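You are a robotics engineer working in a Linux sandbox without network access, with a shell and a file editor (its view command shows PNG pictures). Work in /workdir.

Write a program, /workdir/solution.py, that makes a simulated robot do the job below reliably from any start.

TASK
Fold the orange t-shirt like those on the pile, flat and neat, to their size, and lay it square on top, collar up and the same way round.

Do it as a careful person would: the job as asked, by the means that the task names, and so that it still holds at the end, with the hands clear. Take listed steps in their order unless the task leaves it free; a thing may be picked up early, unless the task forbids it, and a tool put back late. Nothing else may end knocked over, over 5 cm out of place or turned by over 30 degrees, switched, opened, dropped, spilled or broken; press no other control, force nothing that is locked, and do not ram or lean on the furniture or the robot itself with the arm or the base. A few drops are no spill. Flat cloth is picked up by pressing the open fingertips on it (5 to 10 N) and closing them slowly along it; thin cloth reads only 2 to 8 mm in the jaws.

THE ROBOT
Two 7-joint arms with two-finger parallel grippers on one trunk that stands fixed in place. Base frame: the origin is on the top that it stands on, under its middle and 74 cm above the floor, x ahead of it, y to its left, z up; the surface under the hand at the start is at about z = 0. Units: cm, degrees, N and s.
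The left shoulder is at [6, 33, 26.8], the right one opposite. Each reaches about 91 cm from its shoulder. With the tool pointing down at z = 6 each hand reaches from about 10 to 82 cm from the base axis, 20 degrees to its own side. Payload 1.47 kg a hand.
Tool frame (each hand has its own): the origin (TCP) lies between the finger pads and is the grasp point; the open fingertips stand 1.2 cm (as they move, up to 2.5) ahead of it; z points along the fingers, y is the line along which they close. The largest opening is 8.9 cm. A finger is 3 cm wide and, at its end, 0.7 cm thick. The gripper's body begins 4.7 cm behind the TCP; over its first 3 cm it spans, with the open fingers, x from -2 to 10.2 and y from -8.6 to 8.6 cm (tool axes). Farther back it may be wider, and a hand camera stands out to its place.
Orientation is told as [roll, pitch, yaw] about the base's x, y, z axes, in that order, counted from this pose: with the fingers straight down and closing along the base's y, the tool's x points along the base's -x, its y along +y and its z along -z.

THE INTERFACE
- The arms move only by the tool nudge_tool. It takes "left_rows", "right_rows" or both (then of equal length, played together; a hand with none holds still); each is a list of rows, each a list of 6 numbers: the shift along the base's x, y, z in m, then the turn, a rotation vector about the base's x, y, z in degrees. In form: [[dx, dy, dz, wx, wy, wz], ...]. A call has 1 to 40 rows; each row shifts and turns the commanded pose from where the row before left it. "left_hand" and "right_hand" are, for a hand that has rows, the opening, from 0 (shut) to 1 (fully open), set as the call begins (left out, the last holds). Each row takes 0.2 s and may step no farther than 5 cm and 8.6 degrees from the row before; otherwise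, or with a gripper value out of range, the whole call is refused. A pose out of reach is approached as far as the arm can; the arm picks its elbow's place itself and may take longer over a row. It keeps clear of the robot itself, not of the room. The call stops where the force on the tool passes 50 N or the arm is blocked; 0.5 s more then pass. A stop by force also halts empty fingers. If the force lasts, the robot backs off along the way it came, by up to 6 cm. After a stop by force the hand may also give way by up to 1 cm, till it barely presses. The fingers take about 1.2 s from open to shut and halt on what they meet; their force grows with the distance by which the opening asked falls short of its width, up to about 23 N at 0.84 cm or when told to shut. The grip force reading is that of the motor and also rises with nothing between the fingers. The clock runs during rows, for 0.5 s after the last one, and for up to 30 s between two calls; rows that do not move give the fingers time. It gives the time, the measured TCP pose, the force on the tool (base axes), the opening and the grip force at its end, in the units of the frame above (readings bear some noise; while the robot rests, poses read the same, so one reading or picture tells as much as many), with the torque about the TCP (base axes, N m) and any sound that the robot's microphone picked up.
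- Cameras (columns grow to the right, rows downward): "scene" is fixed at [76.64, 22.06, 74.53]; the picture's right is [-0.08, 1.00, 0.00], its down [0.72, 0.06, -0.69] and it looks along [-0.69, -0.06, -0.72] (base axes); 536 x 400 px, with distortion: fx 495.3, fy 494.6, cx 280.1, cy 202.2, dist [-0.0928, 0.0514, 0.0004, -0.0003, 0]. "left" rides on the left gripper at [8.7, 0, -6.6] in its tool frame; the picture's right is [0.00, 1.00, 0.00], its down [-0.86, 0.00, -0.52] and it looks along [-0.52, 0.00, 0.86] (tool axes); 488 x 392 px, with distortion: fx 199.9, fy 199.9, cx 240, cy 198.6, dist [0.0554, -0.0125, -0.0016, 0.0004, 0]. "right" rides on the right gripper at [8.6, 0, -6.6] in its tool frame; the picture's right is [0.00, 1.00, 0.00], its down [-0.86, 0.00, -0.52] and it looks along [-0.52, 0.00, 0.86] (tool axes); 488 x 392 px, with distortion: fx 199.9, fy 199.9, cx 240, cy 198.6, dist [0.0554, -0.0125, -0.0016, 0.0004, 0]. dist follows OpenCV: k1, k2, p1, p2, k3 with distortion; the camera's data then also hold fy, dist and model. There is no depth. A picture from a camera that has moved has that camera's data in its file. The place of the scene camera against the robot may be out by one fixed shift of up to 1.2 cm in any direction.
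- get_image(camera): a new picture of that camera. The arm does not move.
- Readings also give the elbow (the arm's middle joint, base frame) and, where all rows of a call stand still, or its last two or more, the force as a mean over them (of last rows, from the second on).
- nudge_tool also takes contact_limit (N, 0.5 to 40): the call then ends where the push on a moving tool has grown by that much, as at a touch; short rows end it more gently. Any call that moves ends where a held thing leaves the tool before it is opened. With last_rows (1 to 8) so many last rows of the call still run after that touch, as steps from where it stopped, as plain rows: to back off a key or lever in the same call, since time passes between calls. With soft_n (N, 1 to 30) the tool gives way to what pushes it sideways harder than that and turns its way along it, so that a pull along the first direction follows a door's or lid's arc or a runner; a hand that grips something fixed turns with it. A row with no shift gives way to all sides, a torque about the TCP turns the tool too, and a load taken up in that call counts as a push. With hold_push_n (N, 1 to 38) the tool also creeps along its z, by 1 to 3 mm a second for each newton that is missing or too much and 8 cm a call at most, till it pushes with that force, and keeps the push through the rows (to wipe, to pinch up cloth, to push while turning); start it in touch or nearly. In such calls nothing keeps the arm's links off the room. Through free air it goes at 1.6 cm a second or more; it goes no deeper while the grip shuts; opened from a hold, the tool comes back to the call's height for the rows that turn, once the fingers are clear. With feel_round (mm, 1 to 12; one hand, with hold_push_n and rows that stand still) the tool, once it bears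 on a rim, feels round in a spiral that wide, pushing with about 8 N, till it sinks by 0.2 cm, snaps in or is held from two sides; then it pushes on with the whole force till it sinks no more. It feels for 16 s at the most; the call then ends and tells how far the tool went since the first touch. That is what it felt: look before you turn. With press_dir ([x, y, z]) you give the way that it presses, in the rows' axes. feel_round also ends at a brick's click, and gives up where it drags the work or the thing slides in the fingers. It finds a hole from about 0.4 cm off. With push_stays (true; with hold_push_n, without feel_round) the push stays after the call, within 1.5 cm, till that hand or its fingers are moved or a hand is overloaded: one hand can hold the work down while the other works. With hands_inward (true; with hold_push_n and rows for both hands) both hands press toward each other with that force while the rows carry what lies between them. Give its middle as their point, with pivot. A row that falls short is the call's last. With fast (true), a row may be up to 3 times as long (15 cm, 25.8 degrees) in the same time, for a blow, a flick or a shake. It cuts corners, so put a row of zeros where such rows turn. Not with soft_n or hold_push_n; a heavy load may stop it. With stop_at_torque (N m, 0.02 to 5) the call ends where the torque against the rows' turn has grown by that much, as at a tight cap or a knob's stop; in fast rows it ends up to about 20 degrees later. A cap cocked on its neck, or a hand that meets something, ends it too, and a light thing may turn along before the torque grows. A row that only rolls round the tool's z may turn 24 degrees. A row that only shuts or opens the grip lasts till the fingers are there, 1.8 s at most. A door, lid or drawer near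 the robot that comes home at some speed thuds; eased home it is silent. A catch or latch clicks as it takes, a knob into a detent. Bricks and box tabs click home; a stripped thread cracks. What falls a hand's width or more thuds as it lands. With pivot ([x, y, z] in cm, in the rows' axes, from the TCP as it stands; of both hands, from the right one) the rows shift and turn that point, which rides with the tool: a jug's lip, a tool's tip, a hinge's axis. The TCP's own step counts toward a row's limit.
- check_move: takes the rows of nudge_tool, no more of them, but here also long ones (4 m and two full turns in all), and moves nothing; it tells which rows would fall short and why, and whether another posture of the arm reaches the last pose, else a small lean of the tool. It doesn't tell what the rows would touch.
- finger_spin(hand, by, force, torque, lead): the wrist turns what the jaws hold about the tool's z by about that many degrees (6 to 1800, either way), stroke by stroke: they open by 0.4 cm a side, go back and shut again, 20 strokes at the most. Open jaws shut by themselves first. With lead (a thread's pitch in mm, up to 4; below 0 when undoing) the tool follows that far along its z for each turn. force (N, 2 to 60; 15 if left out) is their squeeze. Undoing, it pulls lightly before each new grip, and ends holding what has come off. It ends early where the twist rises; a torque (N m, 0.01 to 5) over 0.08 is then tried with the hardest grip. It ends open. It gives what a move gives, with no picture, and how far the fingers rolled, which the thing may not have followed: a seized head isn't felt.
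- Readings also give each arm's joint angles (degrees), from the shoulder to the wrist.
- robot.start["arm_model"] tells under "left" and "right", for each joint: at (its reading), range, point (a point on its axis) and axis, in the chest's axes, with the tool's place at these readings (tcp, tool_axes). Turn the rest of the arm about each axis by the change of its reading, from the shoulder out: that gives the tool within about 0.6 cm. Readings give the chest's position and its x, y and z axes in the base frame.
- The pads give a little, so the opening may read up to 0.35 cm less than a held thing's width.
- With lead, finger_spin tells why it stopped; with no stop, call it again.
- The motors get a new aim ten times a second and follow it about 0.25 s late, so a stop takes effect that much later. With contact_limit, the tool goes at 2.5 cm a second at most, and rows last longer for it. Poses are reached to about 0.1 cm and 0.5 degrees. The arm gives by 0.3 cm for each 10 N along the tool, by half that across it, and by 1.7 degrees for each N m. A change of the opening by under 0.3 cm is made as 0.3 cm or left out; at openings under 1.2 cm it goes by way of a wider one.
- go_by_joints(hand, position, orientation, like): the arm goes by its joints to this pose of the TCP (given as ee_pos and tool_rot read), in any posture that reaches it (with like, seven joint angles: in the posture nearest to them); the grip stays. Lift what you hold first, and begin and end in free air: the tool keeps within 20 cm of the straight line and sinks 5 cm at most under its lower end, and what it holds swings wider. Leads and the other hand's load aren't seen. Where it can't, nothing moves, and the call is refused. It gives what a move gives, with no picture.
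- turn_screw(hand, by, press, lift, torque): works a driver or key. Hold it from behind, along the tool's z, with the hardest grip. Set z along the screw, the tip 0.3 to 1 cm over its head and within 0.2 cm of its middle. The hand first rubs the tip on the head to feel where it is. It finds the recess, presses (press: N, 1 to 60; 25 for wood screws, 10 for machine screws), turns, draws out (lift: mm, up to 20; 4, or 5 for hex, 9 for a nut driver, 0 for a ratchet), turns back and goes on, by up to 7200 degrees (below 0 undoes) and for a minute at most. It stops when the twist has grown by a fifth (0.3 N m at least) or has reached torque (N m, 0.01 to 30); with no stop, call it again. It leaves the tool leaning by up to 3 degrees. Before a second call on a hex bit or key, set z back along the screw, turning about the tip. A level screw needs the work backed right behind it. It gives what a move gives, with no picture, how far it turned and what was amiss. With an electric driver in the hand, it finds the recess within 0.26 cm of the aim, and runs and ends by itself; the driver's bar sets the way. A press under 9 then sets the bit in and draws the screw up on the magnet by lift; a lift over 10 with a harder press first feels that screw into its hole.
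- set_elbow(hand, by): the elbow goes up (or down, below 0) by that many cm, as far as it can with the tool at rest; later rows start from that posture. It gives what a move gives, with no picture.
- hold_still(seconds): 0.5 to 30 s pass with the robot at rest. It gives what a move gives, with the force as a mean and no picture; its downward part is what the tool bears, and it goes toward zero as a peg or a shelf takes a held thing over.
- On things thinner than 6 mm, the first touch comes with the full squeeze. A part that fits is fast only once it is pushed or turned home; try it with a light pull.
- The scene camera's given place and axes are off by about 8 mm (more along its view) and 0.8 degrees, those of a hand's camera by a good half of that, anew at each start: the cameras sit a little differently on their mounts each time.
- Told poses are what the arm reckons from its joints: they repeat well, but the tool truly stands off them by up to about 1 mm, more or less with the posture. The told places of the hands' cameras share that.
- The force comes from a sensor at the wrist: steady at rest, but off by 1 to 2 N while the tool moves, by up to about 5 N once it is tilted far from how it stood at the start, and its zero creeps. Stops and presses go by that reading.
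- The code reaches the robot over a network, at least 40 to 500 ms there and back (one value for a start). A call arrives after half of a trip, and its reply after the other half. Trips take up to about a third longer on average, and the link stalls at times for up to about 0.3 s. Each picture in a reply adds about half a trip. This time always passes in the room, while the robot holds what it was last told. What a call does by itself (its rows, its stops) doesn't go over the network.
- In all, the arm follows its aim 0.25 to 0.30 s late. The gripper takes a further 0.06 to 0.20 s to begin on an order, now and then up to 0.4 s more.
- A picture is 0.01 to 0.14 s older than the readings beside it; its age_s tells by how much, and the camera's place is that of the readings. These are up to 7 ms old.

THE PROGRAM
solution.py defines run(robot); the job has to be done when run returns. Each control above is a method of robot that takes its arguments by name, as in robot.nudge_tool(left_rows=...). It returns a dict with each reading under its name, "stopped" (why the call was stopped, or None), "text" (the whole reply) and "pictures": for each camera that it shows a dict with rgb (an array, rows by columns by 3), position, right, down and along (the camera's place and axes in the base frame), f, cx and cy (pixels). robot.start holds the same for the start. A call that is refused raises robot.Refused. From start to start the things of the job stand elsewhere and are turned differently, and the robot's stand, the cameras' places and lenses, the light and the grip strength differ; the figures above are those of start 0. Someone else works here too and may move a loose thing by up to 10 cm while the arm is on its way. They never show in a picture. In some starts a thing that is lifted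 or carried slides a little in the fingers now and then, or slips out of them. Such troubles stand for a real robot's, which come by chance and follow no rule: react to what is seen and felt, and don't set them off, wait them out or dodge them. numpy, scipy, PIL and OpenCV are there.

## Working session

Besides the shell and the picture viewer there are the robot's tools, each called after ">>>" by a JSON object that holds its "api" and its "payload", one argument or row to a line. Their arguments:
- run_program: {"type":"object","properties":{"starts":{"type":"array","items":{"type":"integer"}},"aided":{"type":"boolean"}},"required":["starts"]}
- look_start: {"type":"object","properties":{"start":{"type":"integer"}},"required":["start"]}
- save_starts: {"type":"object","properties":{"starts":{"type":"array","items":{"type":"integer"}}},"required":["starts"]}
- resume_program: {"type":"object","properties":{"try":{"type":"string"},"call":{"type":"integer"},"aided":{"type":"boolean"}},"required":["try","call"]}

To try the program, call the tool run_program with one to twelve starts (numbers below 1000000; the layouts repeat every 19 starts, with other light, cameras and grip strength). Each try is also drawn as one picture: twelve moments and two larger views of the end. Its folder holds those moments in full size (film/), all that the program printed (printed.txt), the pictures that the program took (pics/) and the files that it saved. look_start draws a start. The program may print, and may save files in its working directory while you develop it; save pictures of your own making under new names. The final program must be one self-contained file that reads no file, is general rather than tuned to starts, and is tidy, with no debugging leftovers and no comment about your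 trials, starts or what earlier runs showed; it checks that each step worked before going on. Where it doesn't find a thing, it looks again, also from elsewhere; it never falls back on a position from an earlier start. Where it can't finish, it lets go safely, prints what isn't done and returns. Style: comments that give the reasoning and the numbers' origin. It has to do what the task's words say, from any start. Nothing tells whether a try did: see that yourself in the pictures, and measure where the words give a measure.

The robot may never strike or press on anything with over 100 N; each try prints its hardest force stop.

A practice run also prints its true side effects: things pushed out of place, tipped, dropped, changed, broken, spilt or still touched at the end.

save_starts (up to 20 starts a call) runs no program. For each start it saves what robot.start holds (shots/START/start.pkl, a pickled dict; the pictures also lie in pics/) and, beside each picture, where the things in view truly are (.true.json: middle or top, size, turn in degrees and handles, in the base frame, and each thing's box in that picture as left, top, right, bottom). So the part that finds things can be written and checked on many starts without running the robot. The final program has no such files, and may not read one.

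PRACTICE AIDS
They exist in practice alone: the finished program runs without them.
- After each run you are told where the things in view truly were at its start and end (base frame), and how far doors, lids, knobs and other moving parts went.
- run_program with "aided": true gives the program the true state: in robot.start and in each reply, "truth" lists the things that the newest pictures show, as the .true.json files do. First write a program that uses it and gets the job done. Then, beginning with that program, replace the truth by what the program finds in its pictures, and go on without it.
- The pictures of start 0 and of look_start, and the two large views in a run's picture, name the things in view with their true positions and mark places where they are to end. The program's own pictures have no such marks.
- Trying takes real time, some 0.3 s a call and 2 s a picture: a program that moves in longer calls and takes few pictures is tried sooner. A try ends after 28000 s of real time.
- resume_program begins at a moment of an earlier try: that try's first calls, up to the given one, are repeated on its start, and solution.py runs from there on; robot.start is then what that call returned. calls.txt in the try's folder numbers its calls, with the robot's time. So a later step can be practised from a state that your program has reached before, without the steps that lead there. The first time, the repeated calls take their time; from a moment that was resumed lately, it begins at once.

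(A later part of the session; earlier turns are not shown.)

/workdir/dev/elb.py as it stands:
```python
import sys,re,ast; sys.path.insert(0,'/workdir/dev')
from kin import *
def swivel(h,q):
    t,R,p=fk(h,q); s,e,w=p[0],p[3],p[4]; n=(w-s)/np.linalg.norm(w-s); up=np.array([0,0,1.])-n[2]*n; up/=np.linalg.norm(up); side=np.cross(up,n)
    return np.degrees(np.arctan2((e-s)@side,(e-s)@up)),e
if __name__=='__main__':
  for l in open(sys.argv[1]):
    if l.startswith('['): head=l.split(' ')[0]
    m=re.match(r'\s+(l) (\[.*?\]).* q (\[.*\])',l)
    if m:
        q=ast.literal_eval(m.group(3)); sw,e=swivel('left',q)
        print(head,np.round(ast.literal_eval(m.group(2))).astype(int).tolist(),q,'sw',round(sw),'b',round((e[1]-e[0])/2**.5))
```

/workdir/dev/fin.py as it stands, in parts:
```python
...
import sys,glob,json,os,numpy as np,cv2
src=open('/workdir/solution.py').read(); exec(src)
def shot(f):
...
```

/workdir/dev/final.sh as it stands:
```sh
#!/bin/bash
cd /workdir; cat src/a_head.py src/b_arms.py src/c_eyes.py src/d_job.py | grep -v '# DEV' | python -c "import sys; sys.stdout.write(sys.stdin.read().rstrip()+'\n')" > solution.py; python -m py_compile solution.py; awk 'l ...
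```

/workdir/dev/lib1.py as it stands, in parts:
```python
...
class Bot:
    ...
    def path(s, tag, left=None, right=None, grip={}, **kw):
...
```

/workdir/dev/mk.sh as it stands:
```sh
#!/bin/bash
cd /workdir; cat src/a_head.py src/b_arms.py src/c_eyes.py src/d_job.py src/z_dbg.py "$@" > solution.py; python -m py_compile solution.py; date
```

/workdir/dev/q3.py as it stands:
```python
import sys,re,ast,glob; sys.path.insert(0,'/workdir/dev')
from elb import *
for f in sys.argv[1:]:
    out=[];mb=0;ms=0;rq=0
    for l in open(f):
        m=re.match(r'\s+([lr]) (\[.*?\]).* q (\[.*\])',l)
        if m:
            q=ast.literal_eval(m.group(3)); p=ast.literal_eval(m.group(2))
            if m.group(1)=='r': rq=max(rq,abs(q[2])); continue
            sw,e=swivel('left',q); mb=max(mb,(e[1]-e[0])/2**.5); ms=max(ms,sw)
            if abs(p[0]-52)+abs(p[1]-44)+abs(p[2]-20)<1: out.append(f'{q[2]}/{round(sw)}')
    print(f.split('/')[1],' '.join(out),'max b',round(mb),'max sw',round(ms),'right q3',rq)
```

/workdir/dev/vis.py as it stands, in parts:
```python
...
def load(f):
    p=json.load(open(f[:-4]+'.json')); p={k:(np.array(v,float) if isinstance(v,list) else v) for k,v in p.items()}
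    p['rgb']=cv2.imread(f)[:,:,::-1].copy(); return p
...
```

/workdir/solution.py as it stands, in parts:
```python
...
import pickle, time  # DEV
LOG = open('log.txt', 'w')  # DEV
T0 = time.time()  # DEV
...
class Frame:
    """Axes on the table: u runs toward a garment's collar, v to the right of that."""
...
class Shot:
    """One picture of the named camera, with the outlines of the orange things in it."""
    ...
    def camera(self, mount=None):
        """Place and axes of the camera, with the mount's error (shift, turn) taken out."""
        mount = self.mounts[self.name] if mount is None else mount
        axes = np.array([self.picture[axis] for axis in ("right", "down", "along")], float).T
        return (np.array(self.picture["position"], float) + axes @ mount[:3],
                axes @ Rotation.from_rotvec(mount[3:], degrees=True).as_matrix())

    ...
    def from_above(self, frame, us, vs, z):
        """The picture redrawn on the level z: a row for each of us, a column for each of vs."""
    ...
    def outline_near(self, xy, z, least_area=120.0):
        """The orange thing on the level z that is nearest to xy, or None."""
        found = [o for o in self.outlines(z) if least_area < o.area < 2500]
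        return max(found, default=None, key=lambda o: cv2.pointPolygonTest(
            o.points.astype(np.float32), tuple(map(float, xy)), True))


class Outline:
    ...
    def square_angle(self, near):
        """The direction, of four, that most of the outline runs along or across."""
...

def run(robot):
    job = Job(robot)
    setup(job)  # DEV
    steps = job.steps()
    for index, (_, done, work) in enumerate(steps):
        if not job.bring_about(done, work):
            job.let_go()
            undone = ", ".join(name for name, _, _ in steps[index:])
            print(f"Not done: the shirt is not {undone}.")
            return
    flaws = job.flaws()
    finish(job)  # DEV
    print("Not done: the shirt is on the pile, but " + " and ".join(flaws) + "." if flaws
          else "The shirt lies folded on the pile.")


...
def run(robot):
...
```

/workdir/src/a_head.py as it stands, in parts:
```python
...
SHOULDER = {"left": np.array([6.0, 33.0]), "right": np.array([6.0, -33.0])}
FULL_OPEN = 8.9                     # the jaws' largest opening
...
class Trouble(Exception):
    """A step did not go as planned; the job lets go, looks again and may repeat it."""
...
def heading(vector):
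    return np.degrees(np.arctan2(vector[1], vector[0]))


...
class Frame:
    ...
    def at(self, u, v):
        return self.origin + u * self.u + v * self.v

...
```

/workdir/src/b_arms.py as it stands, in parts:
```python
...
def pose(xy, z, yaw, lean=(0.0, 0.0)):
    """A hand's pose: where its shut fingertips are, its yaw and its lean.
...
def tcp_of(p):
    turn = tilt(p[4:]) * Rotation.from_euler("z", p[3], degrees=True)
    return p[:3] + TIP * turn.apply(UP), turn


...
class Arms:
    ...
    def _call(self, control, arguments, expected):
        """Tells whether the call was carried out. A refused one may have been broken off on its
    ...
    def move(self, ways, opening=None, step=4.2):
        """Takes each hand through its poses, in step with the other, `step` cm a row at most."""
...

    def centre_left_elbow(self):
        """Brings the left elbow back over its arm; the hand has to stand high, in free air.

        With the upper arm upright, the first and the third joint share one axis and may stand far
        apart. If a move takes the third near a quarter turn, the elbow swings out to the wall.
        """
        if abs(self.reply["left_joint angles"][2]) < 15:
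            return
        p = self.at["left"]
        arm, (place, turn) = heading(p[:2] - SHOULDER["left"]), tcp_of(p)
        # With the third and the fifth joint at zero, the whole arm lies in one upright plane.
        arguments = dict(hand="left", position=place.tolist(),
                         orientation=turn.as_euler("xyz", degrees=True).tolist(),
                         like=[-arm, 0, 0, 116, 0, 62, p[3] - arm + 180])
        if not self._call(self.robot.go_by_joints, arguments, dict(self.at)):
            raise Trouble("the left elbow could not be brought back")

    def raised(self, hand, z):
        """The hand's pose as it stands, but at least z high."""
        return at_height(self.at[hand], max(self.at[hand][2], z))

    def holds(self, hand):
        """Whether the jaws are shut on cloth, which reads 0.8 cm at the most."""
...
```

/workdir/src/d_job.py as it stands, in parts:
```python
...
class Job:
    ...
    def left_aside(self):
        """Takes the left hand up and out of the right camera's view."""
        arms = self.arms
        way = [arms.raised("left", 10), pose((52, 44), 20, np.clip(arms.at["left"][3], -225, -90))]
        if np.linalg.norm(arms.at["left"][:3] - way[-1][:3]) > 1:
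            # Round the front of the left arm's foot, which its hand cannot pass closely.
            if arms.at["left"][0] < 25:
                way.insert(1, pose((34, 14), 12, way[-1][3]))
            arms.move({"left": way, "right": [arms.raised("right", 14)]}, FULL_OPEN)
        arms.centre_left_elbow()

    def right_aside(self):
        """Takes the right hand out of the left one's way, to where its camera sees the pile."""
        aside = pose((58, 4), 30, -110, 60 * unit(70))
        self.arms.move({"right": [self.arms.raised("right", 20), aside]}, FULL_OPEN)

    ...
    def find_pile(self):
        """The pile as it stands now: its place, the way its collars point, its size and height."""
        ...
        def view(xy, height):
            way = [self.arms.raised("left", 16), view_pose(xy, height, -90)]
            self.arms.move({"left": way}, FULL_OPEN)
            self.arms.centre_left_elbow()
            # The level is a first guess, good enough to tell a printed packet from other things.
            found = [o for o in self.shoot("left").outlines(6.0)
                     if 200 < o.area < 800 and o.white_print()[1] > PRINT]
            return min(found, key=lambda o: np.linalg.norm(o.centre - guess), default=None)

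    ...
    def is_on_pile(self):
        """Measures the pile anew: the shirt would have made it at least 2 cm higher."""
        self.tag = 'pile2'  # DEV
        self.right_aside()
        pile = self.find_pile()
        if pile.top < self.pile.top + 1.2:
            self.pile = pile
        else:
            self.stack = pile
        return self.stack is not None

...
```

```bash
cd /workdir; cat > dev/elbr.py <<'E'
import sys,re,ast; sys.path.insert(0,'/workdir/dev')
from elb import *
for l in open(sys.argv[1]):
    if l.startswith('['): head=l.split(' ')[0]
    m=re.match(r'\s+(r) (\[.*?\]).* q (\[.*\])',l)
    if m:
        q=ast.literal_eval(m.group(3)); sw,e=swivel('right',q)
        print(head,np.round(ast.literal_eval(m.group(2))).astype(int).tolist(),q,'sw',round(sw),np.round(e))
E
python dev/elbr.py runs/056_start354916/log.txt | awk 'NR<14 || NR%3==0'; python - <<'E'
import glob,pickle
for s in sorted(glob.glob('/workdir/shots/*/start.pkl'))[:25]:
    d=pickle.load(open(s,'rb')); print(s.split('/')[3],d['right_joint angles'],d['right_ee_pos'])
E
```

```text
[2] [51, -3, 22, 0, 0, 0] [7, 15, 29, 97, -7, 69, -141] sw -8 [ 18. -29.  54.]
[4] [30, 12, 33, -215, 12, -8] [43, 10, 30, 85, -19, 90, 109] sw -6 [ 11. -25.  55.]
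[6] [34, 15, 19, -135, 11, 11] [31, 7, 31, 116, -11, 43, 24] sw -4 [ 11. -27.  55.]
[8] [24, -3, 23, -135, 2, -4] [32, -25, 25, 134, 7, 70, 8] sw 13 [ -2. -35.  55.]
[10] [36, 1, 19, -45, -10, 11] [36, -1, 5, 121, 16, 61, -102] sw 0 [ 10. -30.  56.]
[12] [40, -24, 24, -135, -2, 0] [14, -22, 0, 133, 0, 71, -30] sw 0 [  0. -34.  56.]
[14] [40, -24, 24, -135, -2, -1] [14, -22, 0, 132, 0, 72, -30] sw 0 [  0. -34.  56.]
[16] [40, -24, 24, -135, -2, 0] [14, -22, 0, 132, 0, 71, -30] sw 0 [  0. -34.  56.]
[26] [40, -24, 24, -135, -2, 0] [14, -22, 0, 132, 0, 72, -30] sw 0 [  0. -34.  56.]
[27] [29, 12, 33, -222, 11, -10] [28, 15, 51, 82, -25, 95, 120] sw -15 [ 14. -24.  54.]
[29] [52, 10, 12, -221, 0, 0] [14, 42, 40, 80, -27, 68, 99] sw -26 [ 27. -24.  46.]
[31] [52, 10, 3, -222, 0, 0] [16, 48, 35, 84, -31, 56, 102] sw -25 [ 29. -23.  43.]
[34] [52, 10, 1, -222, 0, 0] [17, 50, 34, 84, -31, 55, 101] sw -25 [ 29. -23.  42.]
[36] [52, 10, 0, -221, 0, 0] [17, 50, 33, 84, -31, 54, 102] sw -25 [ 29. -23.  42.]
[39] [47, 3, 2, -222, 0, 0] [8, 34, 37, 109, -28, 45, 102] sw -20 [ 25. -27.  49.]
[42] [45, 1, 14, -221, 0, 0] [-1, 17, 46, 111, -15, 56, 93] sw -13 [ 18. -29.  54.]
[47] [35, -10, 12, -221, 0, 0] [3, -15, 34, 144, 11, 48, 70] sw 9 [  2. -30.  56.]
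[53] [35, -10, 0, -222, 0, 0] [1, 6, 35, 150, -9, 23, 86] sw -3 [ 13. -30.  56.]
[56] [35, -10, 0, -222, 0, 0] [1, 6, 35, 150, -9, 23, 86] sw -3 [ 13. -30.  56.]
[59] [41, -4, 2, -221, 0, 0] [7, 18, 32, 130, -16, 35, 93] sw -9 [ 19. -29.  53.]
[62] [30, 13, 33, -222, 11, -10] [30, 17, 48, 80, -25, 95, 119] sw -16 [ 14. -24.  54.]
[68] [40, -7, 3, -131, 4, 4] [13, 6, 23, 143, -3, 23, -9] sw -2 [ 13. -29.  55.]
[73] [40, -7, 0, -131, 4, 5] [15, 12, 20, 143, -9, 18, -4] sw -4 [ 16. -28.  54.]
[76] [15, 14, 3, -131, -24, 33] [28, 19, 42, 138, 77, 22, -54] sw -13 [ 16. -24.  53.]
[79] [16, 6, 13, -131, 0, 0] [26, -12, 48, 138, 12, 50, 17] sw 10 [  2. -31.  56.]
[83] [22, 16, 21, -135, 11, 11] [13, -4, 61, 122, -5, 46, 32] sw 4 [  5. -28.  56.]
[90] [24, 7, 3, -132, 4, 4] [17, 13, 46, 140, -26, 26, 37] sw -9 [ 15. -26.  55.]
[93] [24, 7, 1, -132, 4, 5] [21, 17, 41, 139, -32, 24, 42] sw -11 [ 16. -25.  54.]
[96] [24, 7, 2, -132, 4, 5] [18, 14, 45, 139, -27, 26, 38] sw -10 [ 15. -26.  54.]
[99] [26, -3, 14, -132, 0, 0] [12, -20, 41, 143, 17, 53, -6] sw 14 [ -1. -31.  56.]
[104] [25, 6, 4, -132, 4, 4] [10, 10, 53, 140, -21, 29, 32] sw -8 [ 13. -27.  55.]
[109] [25, 7, 1, -131, 4, 5] [17, 18, 43, 139, -34, 24, 41] sw -12 [ 17. -26.  53.]
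[112] [56, -3, 10, -131, 6, 7] [-5, 27, 39, 108, -20, 43, -4] sw -17 [ 23. -31.  51.]
[115] [32, 18, 3, -132, 6, 6] [30, 34, 35, 110, -36, 37, 39] sw -19 [ 22. -20.  49.]
[118] [34, 9, 14, -132, 0, 0] [12, 14, 46, 115, -12, 55, 17] sw -11 [ 16. -27.  54.]
[149] [58, 4, 30, -110, 21, 57] [-47, 24, 84, 118, 51, 18, -89] sw -26 [ 18. -39.  53.]
0 [35.6, 12.1, 6.9, 84.7, -1.5, 83.3, -137.4] [46.19, 2.67, 33.37]
1 [32.4, 18.1, 15.8, 87.7, -5.0, 74.7, -131.3] [45.67, 7.38, 26.95]
10 [38.6, 15.8, 6.3, 91.9, -1.8, 72.4, -134.8] [45.96, 5.65, 25.96]
11 [34.2, 22.4, 9.1, 81.3, -3.6, 76.5, -136.5] [50.06, 5.75, 26.8]
12 [46.1, 6.3, 4.5, 96.6, -0.5, 77.2, -129.3] [38.66, 6.37, 30.66]
13 [36.0, 12.2, 6.6, 84.3, -1.4, 83.5, -137.4] [46.17, 2.82, 33.49]
14 [30.6, 11.1, 11.6, 95.0, -2.3, 74.2, -137.3] [46.25, 1.98, 27.97]
15 [31.9, 8.8, 8.0, 101.8, -1.3, 69.4, -139.8] [46.23, 0.04, 25.48]
16 [29.3, 8.5, 11.0, 94.7, -1.6, 76.9, -139.4] [46.31, 0.13, 30.22]
17 [45.0, 6.5, 5.8, 97.0, -0.7, 76.5, -129.1] [38.63, 6.53, 30.18]
18 [21.0, 17.0, 19.3, 92.2, -5.9, 71.7, -138.7] [50.3, 0.88, 25.26]
2 [36.3, 14.0, 7.6, 92.1, -1.9, 74.0, -135.7] [46.08, 4.33, 27.32]
3 [30.4, 10.8, 11.8, 93.7, -2.2, 75.7, -137.6] [46.23, 1.95, 29.03]
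4 [43.0, 4.0, 6.1, 99.2, -0.5, 76.8, -130.8] [38.88, 4.68, 30.74]
5 [25.9, 7.9, 13.8, 101.7, -2.0, 70.7, -139.8] [46.19, -0.67, 26.38]
6 [24.5, 8.7, 16.0, 99.8, -2.6, 71.8, -138.9] [46.3, -0.05, 26.97]
7 [45.9, 6.2, 4.7, 97.5, -0.5, 76.3, -129.3] [38.66, 6.34, 30.09]
8 [31.0, 9.3, 9.9, 94.0, -1.7, 76.8, -138.8] [46.3, 0.77, 29.9]
9 [40.4, 16.8, 5.3, 88.0, -1.6, 75.3, -134.1] [45.82, 6.59, 27.51]
```

```bash
cd /workdir; python - <<'E'
p='src/b_arms.py'; s=open(p).read()
old=s[s.index('    def centre_left_elbow(self):'):s.index('    def raised(self')]
new='''    def centre_left_elbow(self):
        """Brings the left elbow back over its arm, with the hand upright and far out in free air.

        The first and the third joint nearly share one axis, so they may stand far apart. If a move
        then takes the third near a quarter turn, the elbow swings out to the wall.
        """
        def centred():
            return abs(self.reply["left_joint angles"][2]) < 8

        if centred():
            return
        p = self.at["left"]
        arm, (place, turn) = heading(p[:2] - SHOULDER["left"]), tcp_of(p)
        # With the third and the fifth joint at zero, the whole arm lies in one upright plane.
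        arguments = dict(hand="left", position=place.tolist(),
                         orientation=turn.as_euler("xyz", degrees=True).tolist(),
                         like=[-arm, 16, 0, 97, 0, 67, p[3] - arm + 180])
        self._call(self.robot.go_by_joints, arguments, dict(self.at))
        if not centred():
            raise Trouble("the left elbow could not be brought back")

'''
s=s.replace(old,new); open(p,'w').write(s)
p='src/d_job.py'; s=open(p).read()
s=s.replace('''            self.arms.move({"left": way}, FULL_OPEN)
            self.arms.centre_left_elbow()
''','''            self.arms.move({"left": way}, FULL_OPEN)
''')
s=s.replace('pose((52, 44), 20, np.clip','pose((60, 44), 20, np.clip')
s=s.replace('''        """Takes the left hand up and out of the right camera's view."""''','''        """Takes the left hand up and out of the right camera's view, and its elbow off the wall."""''')
s=s.replace('''        self.right_aside()
        pile = self.find_pile()''','''        self.right_aside()
        self.left_aside()
        pile = self.find_pile()''')
open(p,'w').write(s)
E
sed -i 's/abs(p\[0\]-52)/abs(p[0]-60)/' dev/q3.py
grep -h "TWIST\|PACKET\|STILL\|END\|SPAN\|PILE" runs/056_start3/log.txt; python dev/elb.py runs/056_start3/log.txt | tail -42 | head -24; grep TWIST runs/056_start*/log.txt | cut -d/ -f2-; ls runs/056_start3/*.pkl | tail -14; ls dev
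```

```text
PILE [68.18, 40.93] 26.37 size 17.41 19.27 top 5.64 print [-2.26, 0.03]
PACKET top3 [28.29, 21.21] 138.11 size 17.98 19.91 fill 0.89 print [-0.39, -0.17] 0.0
PACKET top4 [44.59, 21.27] 142.29 size 19.6 22.27 fill 0.85 print [0.77, -0.11] 31.829999923706055
PILE [68.18, 40.97] 26.33 size 17.44 19.29 top 5.58 print [-2.31, 0.03]
PACKET top5 [44.63, 21.05] 323.59 size 19.86 22.24 fill 0.83 print [-0.62, 0.13] 29.1299991607666
TWIST wayL 16.19 -6.4 11.57 2.58
STILL [-0.09, 0.12]
TWIST edgeL 13.37 -7.5 12.16 2.33
PILE [67.35, 40.62] 111.72 size 21.61 19.15 top 8.22 print [-0.96, -0.38]
SPAN 9.38 9.81
PILE [67.4, 40.85] -249.68 size 21.73 19.47 top 8.12 print [-1.23, -0.38]
SPAN 9.42 9.81
END overhang [1.54, 1.42] shift [2.04, 0.4] height 2.54
[107] [54, 32, 13, -132, 0, 0] [8, 6, -7, 121, 1, 52, 48] sw -1 b 13
[108] [52, 44, 20, -132, 0, 0] [0, 1, -14, 116, 0, 62, 34] sw 0 b 16
[112] [68, 35, 27, -90, 0, 15] [12, 32, -12, 63, -8, 85, 92] sw -7 b 3
[114] [54, 36, 23, -90, 0, 15] [17, 2, -13, 111, -15, 68, 99] sw -1 b 14
[116] [68, 36, 23, -90, 0, 15] [12, 32, -13, 70, -8, 79, 92] sw -7 b 3
[119] [43, 19, 21, -135, 11, 10] [30, -19, -2, 137, -17, 58, 82] sw 1 b 24
[121] [37, 27, 8, -126, -1, 0] [25, -18, -14, 157, -6, 41, 69] sw 5 b 23
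[122] [37, 27, 5, -126, 0, 0] [25, -12, -15, 159, -6, 32, 69] sw 3 b 21
[124] [37, 27, 2, -126, 0, 0] [25, -8, -15, 160, -5, 27, 68] sw 2 b 19
[125] [37, 27, 0, -126, 1, 0] [26, -2, -15, 160, -2, 21, 66] sw 0 b 16
[126] [37, 27, 0, -126, 0, 0] [26, -2, -15, 160, -2, 21, 66] sw 0 b 16
[127] [37, 27, 0, -126, 0, 0] [26, -2, -15, 160, -2, 21, 66] sw 0 b 16
[128] [39, 45, 5, -171, 0, 0] [17, -6, -37, 152, -7, 32, -4] sw 4 b 20
[129] [49, 60, 5, -202, 0, 0] [2, 23, -36, 119, 20, 43, -69] sw -13 b 10
[130] [64, 67, 9, -239, 0, 0] [-17, 51, -22, 62, 18, 69, -98] sw -17 b 9
[132] [61, 55, 9, -320, 0, 0] [-14, 30, -9, 95, 5, 54, -165] sw -5 b 10
[135] [66, 43, 14, -320, -11, 22] [8, 39, -13, 74, -13, 77, -139] sw -8 b 2
[136] [72, 33, 8, -320, -8, 27] [15, 59, -12, 51, -14, 82, -128] sw -10 b -4
[138] [72, 33, 8, -320, -8, 27] [15, 59, -12, 51, -14, 82, -128] sw -10 b -4
[139] [72, 34, 12, -320, -7, 27] [14, 55, -10, 49, -16, 86, -129] sw -8 b -4
[141] [68, 35, 27, -90, 0, 15] [34, 40, -53, 63, 17, 86, 79] sw -35 b -1
[142] [68, 35, 27, -90, 0, 15] [16, 32, -19, 64, -4, 84, 90] sw -11 b 3
[144] [54, 36, 23, -90, 0, 15] [24, 0, -20, 113, -16, 68, 100] sw 0 b 15
[145] [54, 36, 23, -90, 0, 15] [24, 0, -20, 112, -15, 68, 99] sw 0 b 15
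056_start1/log.txt:TWIST wayL 14.56 -8.22 9.89 0.83
056_start1/log.txt:TWIST edgeL 13.59 -7.99 10.21 1.11
056_start10/log.txt:TWIST wayL 15.14 -7.42 11.22 1.9
056_start10/log.txt:TWIST edgeL 13.56 -8.89 10.38 0.74
056_start13/log.txt:TWIST wayL 14.94 -7.45 11.85 2.2
056_start13/log.txt:TWIST edgeL 13.16 -7.62 11.69 2.03
056_start16/log.txt:TWIST wayL 14.69 -7.97 10.72 1.37
056_start16/log.txt:TWIST edgeL 13.74 -7.36 11.79 2.22
056_start198/log.txt:TWIST wayL 15.05 -8.11 11.47 1.68
056_start198/log.txt:TWIST edgeL 13.58 -8.42 11.02 1.3
056_start214/log.txt:TWIST wayL 15.66 -8.66 11.66 1.5
056_start214/log.txt:TWIST edgeL 14.53 -7.62 12.22 2.3
056_start236/log.txt:TWIST wayL 15.44 -7.76 10.29 1.26
056_start236/log.txt:TWIST edgeL 14.01 -9.18 9.14 -0.02
056_start3/log.txt:TWIST wayL 16.19 -6.4 11.57 2.58
056_start3/log.txt:TWIST edgeL 13.37 -7.5 12.16 2.33
056_start354916/log.txt:TWIST wayL 14.72 -8.09 11.0 1.45
056_start354916/log.txt:TWIST edgeL 13.35 -8.65 10.23 0.79
056_start6/log.txt:TWIST wayL 15.98 -6.37 11.6 2.62
056_start6/log.txt:TWIST edgeL 13.54 -7.23 11.25 2.01
056_start7/log.txt:TWIST wayL 15.83 -8.07 10.11 1.02
056_start7/log.txt:TWIST edgeL 14.49 -8.06 10.47 1.21
056_start8/log.txt:TWIST wayL 14.68 -8.77 9.89 0.56
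056_start8/log.txt:TWIST edgeL 13.77 -6.54 9.93 1.7
runs/056_start3/p117_pile2.pkl
runs/056_start3/p118_ref.pkl
runs/056_start3/p120_top5.pkl
runs/056_start3/p123_hover.pkl
runs/056_start3/p131_wayL.pkl
runs/056_start3/p133_edge.pkl
runs/056_start3/p134_edgeL.pkl
runs/056_start3/p137_laidL.pkl
runs/056_start3/p143_pile2.pkl
runs/056_start3/p146_pile2.pkl
runs/056_start3/p149_pile2.pkl
runs/056_start3/p162_pile2.pkl
runs/056_start3/p165_pile2.pkl
runs/056_start3/p168_pile2.pkl
crop.py
dur.py
e1.py
e2.py
e3.py
e4.py
e5.py
e6.py
e7.py
e8.py
e9.py
elb.py
elbr.py
fin.py
final.sh
g.py
gbj.py
h.py
kin.py
land.py
lay.py
lg.sh
lib0.py
lib1.py
mk.sh
mont.py
pin.py
pin2.py
pin3.py
pk.py
pl.py
q3.py
rel.py
res2.py
resume.py
s1.py
s2.py
s3.py
s4.py
s5.py
steps1.py
sum.sh
t1.py
t2.py
t3.py
t4.py
tops.py
tp.py
tr.py
tuck.py
v.sh
vis.py
```

```bash
cd /workdir; cat dev/tops.py | head -40; grep -h "PACKET\|PINCH" runs/056_start3/log.txt; for f in runs/056_start*/log.txt runs/046_start*/log.txt; do echo $(echo $f | cut -d/ -f2) $(grep "PACKET top[34]" $f | sed -E 's/.*\] ([0-9.-]+) size ([0-9.]+) ([0-9.]+) fill ([0-9.]+).*/\1 \2x\3 \4 |/') $(grep PINCH $f | sed -n 4p); done; sed -n '/PACKET top3/,/PACKET top4/p' runs/056_start3/log.txt | cut -c1-170
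```

```text
import sys, re, glob, os; sys.path.insert(0,'/workdir/dev')
from vis import *
# usage: tops.py out cols run:picno ...   (ortho in the start frame printed by the program)
out=sys.argv[1]; cols=int(sys.argv[2]); ims=[]
for a in sys.argv[3:]:
    run,nos=a.split(':'); run=glob.glob(f'/workdir/runs/{run}*')[0]
    m=re.search(r'^\[([-\d. e]+)\] \[([-\d. e]+)\]',open(run+'/printed.txt').read(),re.M)
    o=[float(x) for x in m[1].split()]; u=[float(x) for x in m[2].split()]
    for n in nos.split(','):
        f=glob.glob(f'{run}/pics/{int(n):03d}_*.png')[0]
        im=ortho(load(f),o,u,(-8,44),(-24,24),z=0.8); cv2.putText(im,os.path.basename(run)+' '+n,(30,30),0,0.5,(0,255,0),1); ims.append(im)
while len(ims)%cols: ims.append(np.zeros_like(ims[0]))
cv2.imwrite(out,np.vstack([np.hstack(ims[i:i+cols]) for i in range(0,len(ims),cols)]))
PINCH [0.36, 0.36]
PINCH [0.36, 0.4]
PINCH [0.33, 0.33]
PACKET top3 [28.29, 21.21] 138.11 size 17.98 19.91 fill 0.89 print [-0.39, -0.17] 0.0
PINCH [0.59, 0.73]
PACKET top4 [44.59, 21.27] 142.29 size 19.6 22.27 fill 0.85 print [0.77, -0.11] 31.829999923706055
PACKET top5 [44.63, 21.05] 323.59 size 19.86 22.24 fill 0.83 print [-0.62, 0.13] 29.1299991607666
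PINCH [0.49]
056_start1 144.06 18.14x19.71 0.91 | 143.48 18.14x21.21 0.9 | PINCH [0.64, 0.64]
056_start10 140.36 17.6x19.7 0.94 | 137.8 17.92x21.25 0.91 | PINCH [0.44, 0.56]
056_start13 138.33 17.71x19.68 0.93 | 137.35 17.96x21.03 0.9 | PINCH [0.4, 0.56]
056_start16 131.74 17.88x19.55 0.93 | 130.36 18.64x21.05 0.9 | PINCH [0.59, 0.64]
056_start198 134.26 18.41x19.94 0.95 | 133.53 18.49x20.81 0.91 | PINCH [0.47, 0.55]
056_start214 134.07 18.25x19.84 0.93 | 133.98 18.3x21.04 0.92 | PINCH [0.68, 0.6]
056_start236 132.22 17.57x19.71 0.92 | 133.04 18.25x21.16 0.9 | PINCH [0.47, 0.68]
056_start3 138.11 17.98x19.91 0.89 | 142.29 19.6x22.27 0.85 | PINCH [0.59, 0.73]
056_start354916 138.13 18.07x20.05 0.85 | 138.56 17.85x19.75 0.86 | 138.1 17.87x20.36 0.9 | PINCH [0.35, 0.67]
056_start6 140.21 18.1x19.78 0.92 | 139.28 18.58x21.3 0.89 | PINCH [0.48, 0.61]
056_start7 145.77 18.0x19.37 0.92 | 144.63 18.42x21.84 0.9 | PINCH [0.59, 0.73]
056_start8 133.36 17.94x19.98 0.9 | 133.17 17.98x20.98 0.91 | PINCH [0.59, 0.59]
046_start198 133.06 18.26x19.71 0.9 | 135.53 19.58x21.69 0.86 | PINCH [0.45, 0.65]
046_start199 138.67 17.73x20.3 0.93 | 137.48 18.19x20.83 0.89 | PINCH [0.6, 0.6]
046_start205 139.04 17.58x19.91 0.9 | 135.76 18.57x20.55 0.83 | PINCH [0.64, 0.55]
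046_start210 145.01 18.58x19.3 0.92 | 147.79 18.58x21.05 0.9 | PINCH [0.64, 0.64]
046_start211 142.14 17.8x19.52 0.95 | 139.66 18.2x21.32 0.89 | PINCH [0.48, 0.56]
046_start213 130.23 17.65x19.52 0.94 | 131.04 18.03x20.88 0.9 | PINCH [0.68, 0.6]
046_start214 134.12 17.69x19.69 0.9 | 133.91 18.48x21.88 0.87 | PINCH [0.64, 0.64]
046_start216 146.93 17.85x19.48 0.95 | 147.18 18.23x19.49 0.92 | 144.94 18.22x21.32 0.9 | PINCH [0.34, 0.65]
046_start220 137.91 18.29x19.63 0.94 | 138.95 18.78x20.97 0.89 | PINCH [0.65, 0.68]
046_start221 137.42 18.29x19.39 0.92 | 131.88 18.28x21.11 0.91 | PINCH [0.44, 0.61]
046_start222 135.84 17.64x19.93 0.93 | 136.86 18.63x20.9 0.88 | PINCH [0.49, 0.72]
046_start227 139.62 18.41x19.84 0.92 | 144.9 18.5x20.33 0.9 | PINCH [0.75, 0.68]
PACKET top3 [28.29, 21.21] 138.11 size 17.98 19.91 fill 0.89 print [-0.39, -0.17] 0.0
[92] t=170.0 real=1280 {'right_rows': 3, 'right_hand': 3.6} 
     r [29.4, 10.4, 14.1, -132.0, 3.9, 4.5] F [-0.1, -0.2, 0.0] w 3.56 g 0.1 q [30, 5, 32, 124, -5, 45, 18]
[93] t=171.8 real=1282 {'left_rows': 5, 'left_hand': 3.6} 
     l [44.4, 27.1, 11.0, -131.6, -0.0, 0.1] F [0.1, 0.0, -0.1] w 3.6 g 0.1 q [16, -7, -7, 141, -1, 45, 58]
[94] t=173.3 real=1284 {'left_rows': 3, 'left_hand': 3.6, 'right_rows': 3, 'right_hand': 3.6} 
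     l [39.2, 21.3, 4.5, -132.2, -3.8, -4.3] F [0.0, -0.1, 0.0] w 3.6 g 0.0 q [20, -3, -4, 150, 8, 36, 57]
     r [29.4, 10.3, 4.6, -131.9, 4.1, 4.4] F [-0.1, -0.2, 0.2] w 3.56 g 0.1 q [33, 16, 28, 128, -17, 31, 27]
[95] pic left hover
share left 0.87
[96] pic right hover
share right 1.0
[97] t=174.9 real=1294 {'left_rows': 1, 'right_rows': 1} 
     l [39.2, 21.2, 2.6, -132.1, -4.3, -4.5] F [-0.1, 0.0, 0.2] w 3.6 g 0.1 q [21, 0, -3, 150, 10, 32, 56]
     r [29.4, 10.4, 2.6, -132.0, 4.1, 4.4] F [-0.1, -0.2, 0.3] w 3.56 g 0.2 q [34, 19, 26, 128, -20, 29, 29]
[98] t=177.6 real=1341 {'hold_push_n': 8, 'left_rows': 10, 'right_rows': 10} 
     l [39.2, 21.0, 0.8, -131.7, -4.2, -4.8] F [-0.6, 0.2, 7.4] w 3.63 g 0.8 q [21, 3, -3, 150, 12, 29, 54]
     r [29.6, 10.7, 0.6, -131.8, 4.0, 4.8] F [-1.7, -1.3, 6.8] w 3.63 g 0.5 q [36, 22, 24, 128, -23, 26, 31]
[99] t=179.6 real=1381 {'hold_push_n': 8, 'left_rows': 2, 'left_hand': 0.0, 'right_rows': 2, 'right_hand': 0.0} 
     l [39.2, 21.0, 1.0, -131.7, -4.1, -4.9] F [-1.2, 0.2, 8.3] w 0.59 g 24.7 q [21, 3, -3, 150, 12, 29, 54]
     r [29.7, 10.8, 0.7, -131.7, 4.4, 4.8] F [-0.9, -0.4, 7.8] w 0.73 g 24.8 q [36, 22, 24, 127, -23, 26, 31]
[100] t=180.5 real=1398 {'left_rows': 1, 'right_rows': 1} 
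     l [39.1, 21.0, 1.0, -131.7, -4.1, -4.9] F [-1.2, 0.2, 8.2] w 0.59 g 25.1 q [21, 3, -3, 150, 12, 29, 54]
     r [29.7, 10.8, 0.7, -131.7, 4.4, 4.8] F [-1.0, -0.4, 7.8] w 0.73 g 24.7 q [36, 22, 24, 127, -23, 26, 31]
PINCH [0.59, 0.73]
[101] t=183.6 real=1450 {'left_rows': 11, 'right_rows': 11} 
     l [52.6, 14.5, 7.7, -132.1, -6.1, -6.8] F [-1.4, -1.6, -0.1] w 0.56 g 25.1 q [20, 18, -2, 115, 11, 51, 58]
     r [43.0, 3.3, 7.6, -131.8, 5.5, 6.2] F [1.2, 1.6, 0.0] w 0.69 g 25.3 q [19, 15, 25, 125, -10, 33, 3]
[102] t=186.6 real=1492 {'left_rows': 11, 'right_rows': 11} 
     l [67.0, 11.3, 10.7, -132.1, -6.0, -6.8] F [-1.1, -1.6, -0.1] w 0.56 g 24.7 q [18, 44, -2, 68, 10, 71, 60]
     r [57.2, 0.4, 10.6, -132.3, 6.0, 6.9] F [1.3, 1.2, -0.1] w 0.69 g 24.7 q [13, 27, 21, 101, -10, 44, -8]
[103] t=189.5 real=1535 {'left_rows': 11, 'right_rows': 11} 
     l [53.4, 23.6, 11.9, -131.6, -6.0, -6.6] F [-0.8, -1.5, 0.2] w 0.56 g 24.8 q [13, 12, -5, 115, 10, 57, 50]
     r [43.6, 12.8, 11.9, -131.7, 6.1, 6.4] F [1.4, 1.0, -0.1] w 0.69 g 24.5 q [29, 23, 24, 105, -14, 44, 12]
[104] t=192.3 real=1566 {'left_rows': 10, 'right_rows': 10} 
     l [44.5, 31.6, 2.8, -132.1, -6.0, -6.5] F [-0.6, -1.7, 0.5] w 0.56 g 24.7 q [8, 7, -9, 140, 12, 39, 37]
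     r [34.8, 20.6, 2.8, -131.9, 6.0, 7.0] F [1.2, 0.8, 0.3] w 0.69 g 25.0 q [43, 34, 20, 104, -23, 35, 29]
[105] t=194.1 real=1582 {'left_rows': 1, 'left_hand': 5.0, 'right_rows': 1, 'right_hand': 5.0} 
     l [44.4, 31.6, 2.8, -132.1, -6.0, -6.5] F [0.1, -0.3, 0.2] w 5.02 g 0.1 q [8, 7, -9, 140, 12, 39, 37]
     r [34.7, 20.6, 2.8, -131.8, 6.0, 7.0] F [-0.1, -0.3, 0.3] w 5.02 g 0.1 q [43, 34, 20, 104, -23, 35, 29]
[106] t=199.1 real=1594 {'left_rows': 21, 'right_rows': 21} 
     l [43.8, 32.2, 7.4, -132.1, -5.9, -6.4] F [0.3, -0.2, 0.1] w 5.02 g 0.0 q [7, 0, -9, 140, 8, 47, 39]
     r [34.0, 21.3, 7.4, -131.8, 6.0, 6.9] F [0.4, -0.5, 0.2] w 5.02 g 0.2 q [43, 30, 22, 102, -20, 41, 28]
[107] t=201.5 real=1596 {'left_rows': 4, 'right_rows': 4} 
     l [53.8, 31.5, 13.0, -132.0, -0.2, -0.1] F [0.0, 0.0, 0.2] w 5.02 g 0.1 q [8, 6, -7, 121, 1, 52, 48]
     r [36.1, 11.5, 13.0, -131.8, -0.2, 0.2] F [-0.3, -0.5, 0.1] w 5.02 g 0.0 q [32, 18, 25, 107, -9, 55, 14]
[108] t=204.1 real=1600 {'left_rows': 5, 'left_hand': 8.9, 'right_rows': 5, 'right_hand': 8.9} 
     l [52.1, 43.9, 20.0, -132.1, 0.0, -0.1] F [0.1, 0.0, 0.2] w 8.88 g 0.1 q [0, 1, -14, 116, 0, 62, 34]
     r [36.1, 11.4, 14.0, -131.8, -0.2, 0.2] F [0.0, -0.4, 0.1] w 8.88 g 0.2 q [32, 17, 25, 107, -8, 57, 13]
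[109] t=205.6 real=1601 {'right_rows': 4, 'right_hand': 8.9} 
     r [45.2, 17.7, 20.9, -134.9, 10.7, 10.3] F [-0.2, 0.0, 0.0] w 8.88 g 0.1 q [33, 22, 22, 92, -14, 52, 16]
[110] pic right top4
PACKET top4 [44.59, 21.27] 142.29 size 19.6 22.27 fill 0.85 print [0.77, -0.11] 31.829999923706055
```

```bash
cd /workdir; cat > dev/seq.py <<'E'
# seq.py out.png tags run...: ortho pictures of tagged pkl shots, centred on the packet
import sys,glob,pickle,numpy as np,cv2,re
exec(open('/workdir/solution.py').read().replace("LOG = open('log.txt', 'w')","LOG=open('/dev/null','w')").split('\ndef run(robot)')[0])
tags=sys.argv[2].split(','); rows=[]
for r in sys.argv[3:]:
    ims=[]
    for t in tags:
        fs=sorted(glob.glob(f'/workdir/runs/{r}/p*_{t}.pkl'))
        if not fs: ims.append(np.zeros((300,300,3),np.uint8)); continue
        P=pickle.load(open(fs[-1],'rb')); s=Shot('c',P,{'c':P['mount']}); z=7.3 if t.startswith('pile') else 0.8
        c=s.camera()[0][:2]; o=s.outline_near(c,z); F=Frame(o.centre,o.square_angle(135 if t in('top3','pile2') else 315)); g=np.arange(-15,15,0.1)
        im=np.ascontiguousarray(np.clip(s.from_above(F,-g,g,z)*1.15,0,255).astype(np.uint8)); cv2.rectangle(im,(60,50),(240,250),(0,255,255),1)
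        cv2.putText(im,r+' '+t,(4,14),0,0.45,(0,255,0),1); ims.append(im)
    rows.append(np.hstack(ims))
n=max(1,6//len(tags))
while len(rows)%n: rows.append(rows[0]*0)
cv2.imwrite(sys.argv[1],cv2.cvtColor(np.vstack([np.hstack(rows[i:i+n]) for i in range(0,len(rows),n)]),cv2.COLOR_RGB2BGR))
E
dev/final.sh; python dev/seq.py tmp/b.png top3,top4,pile2 056_start3 056_start16 046_start198 046_start205 056_start6 056_start7
```

```text
1062 solution.py
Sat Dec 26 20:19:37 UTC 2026
```

View /workdir/tmp/b.png

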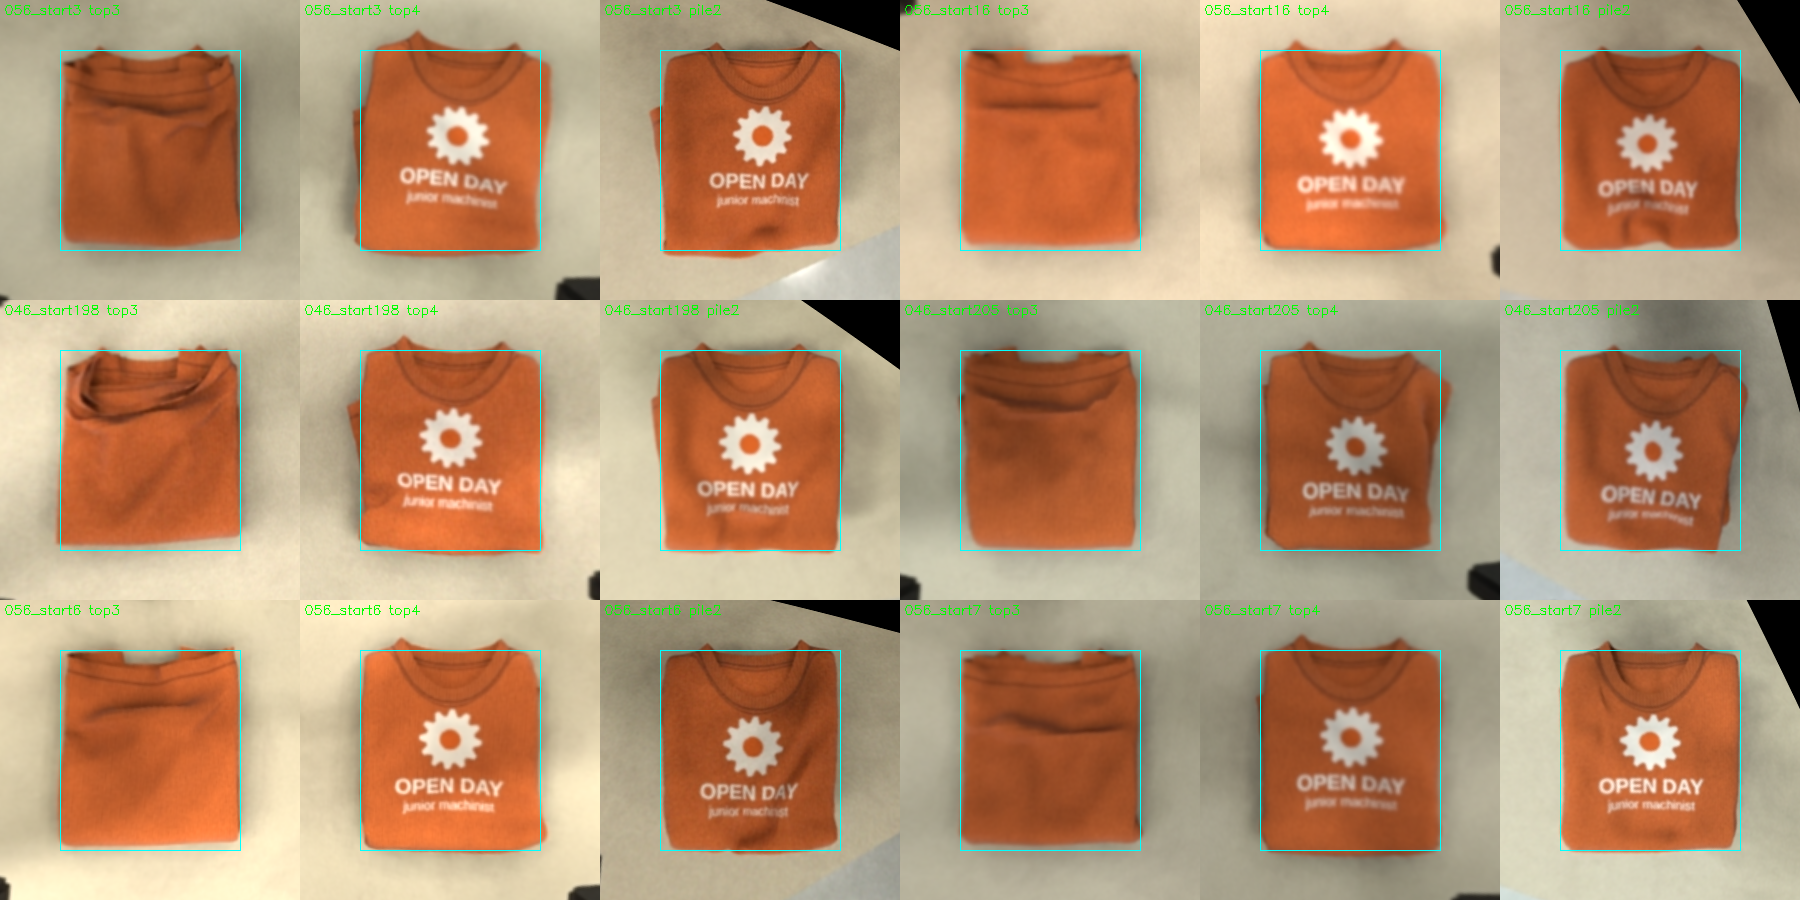

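```bash
cd /workdir; cat > tmp/r.py <<'E'
def finish(j): pass
E
dev/mk.sh tmp/r.py
```

```text
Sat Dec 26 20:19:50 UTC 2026
```

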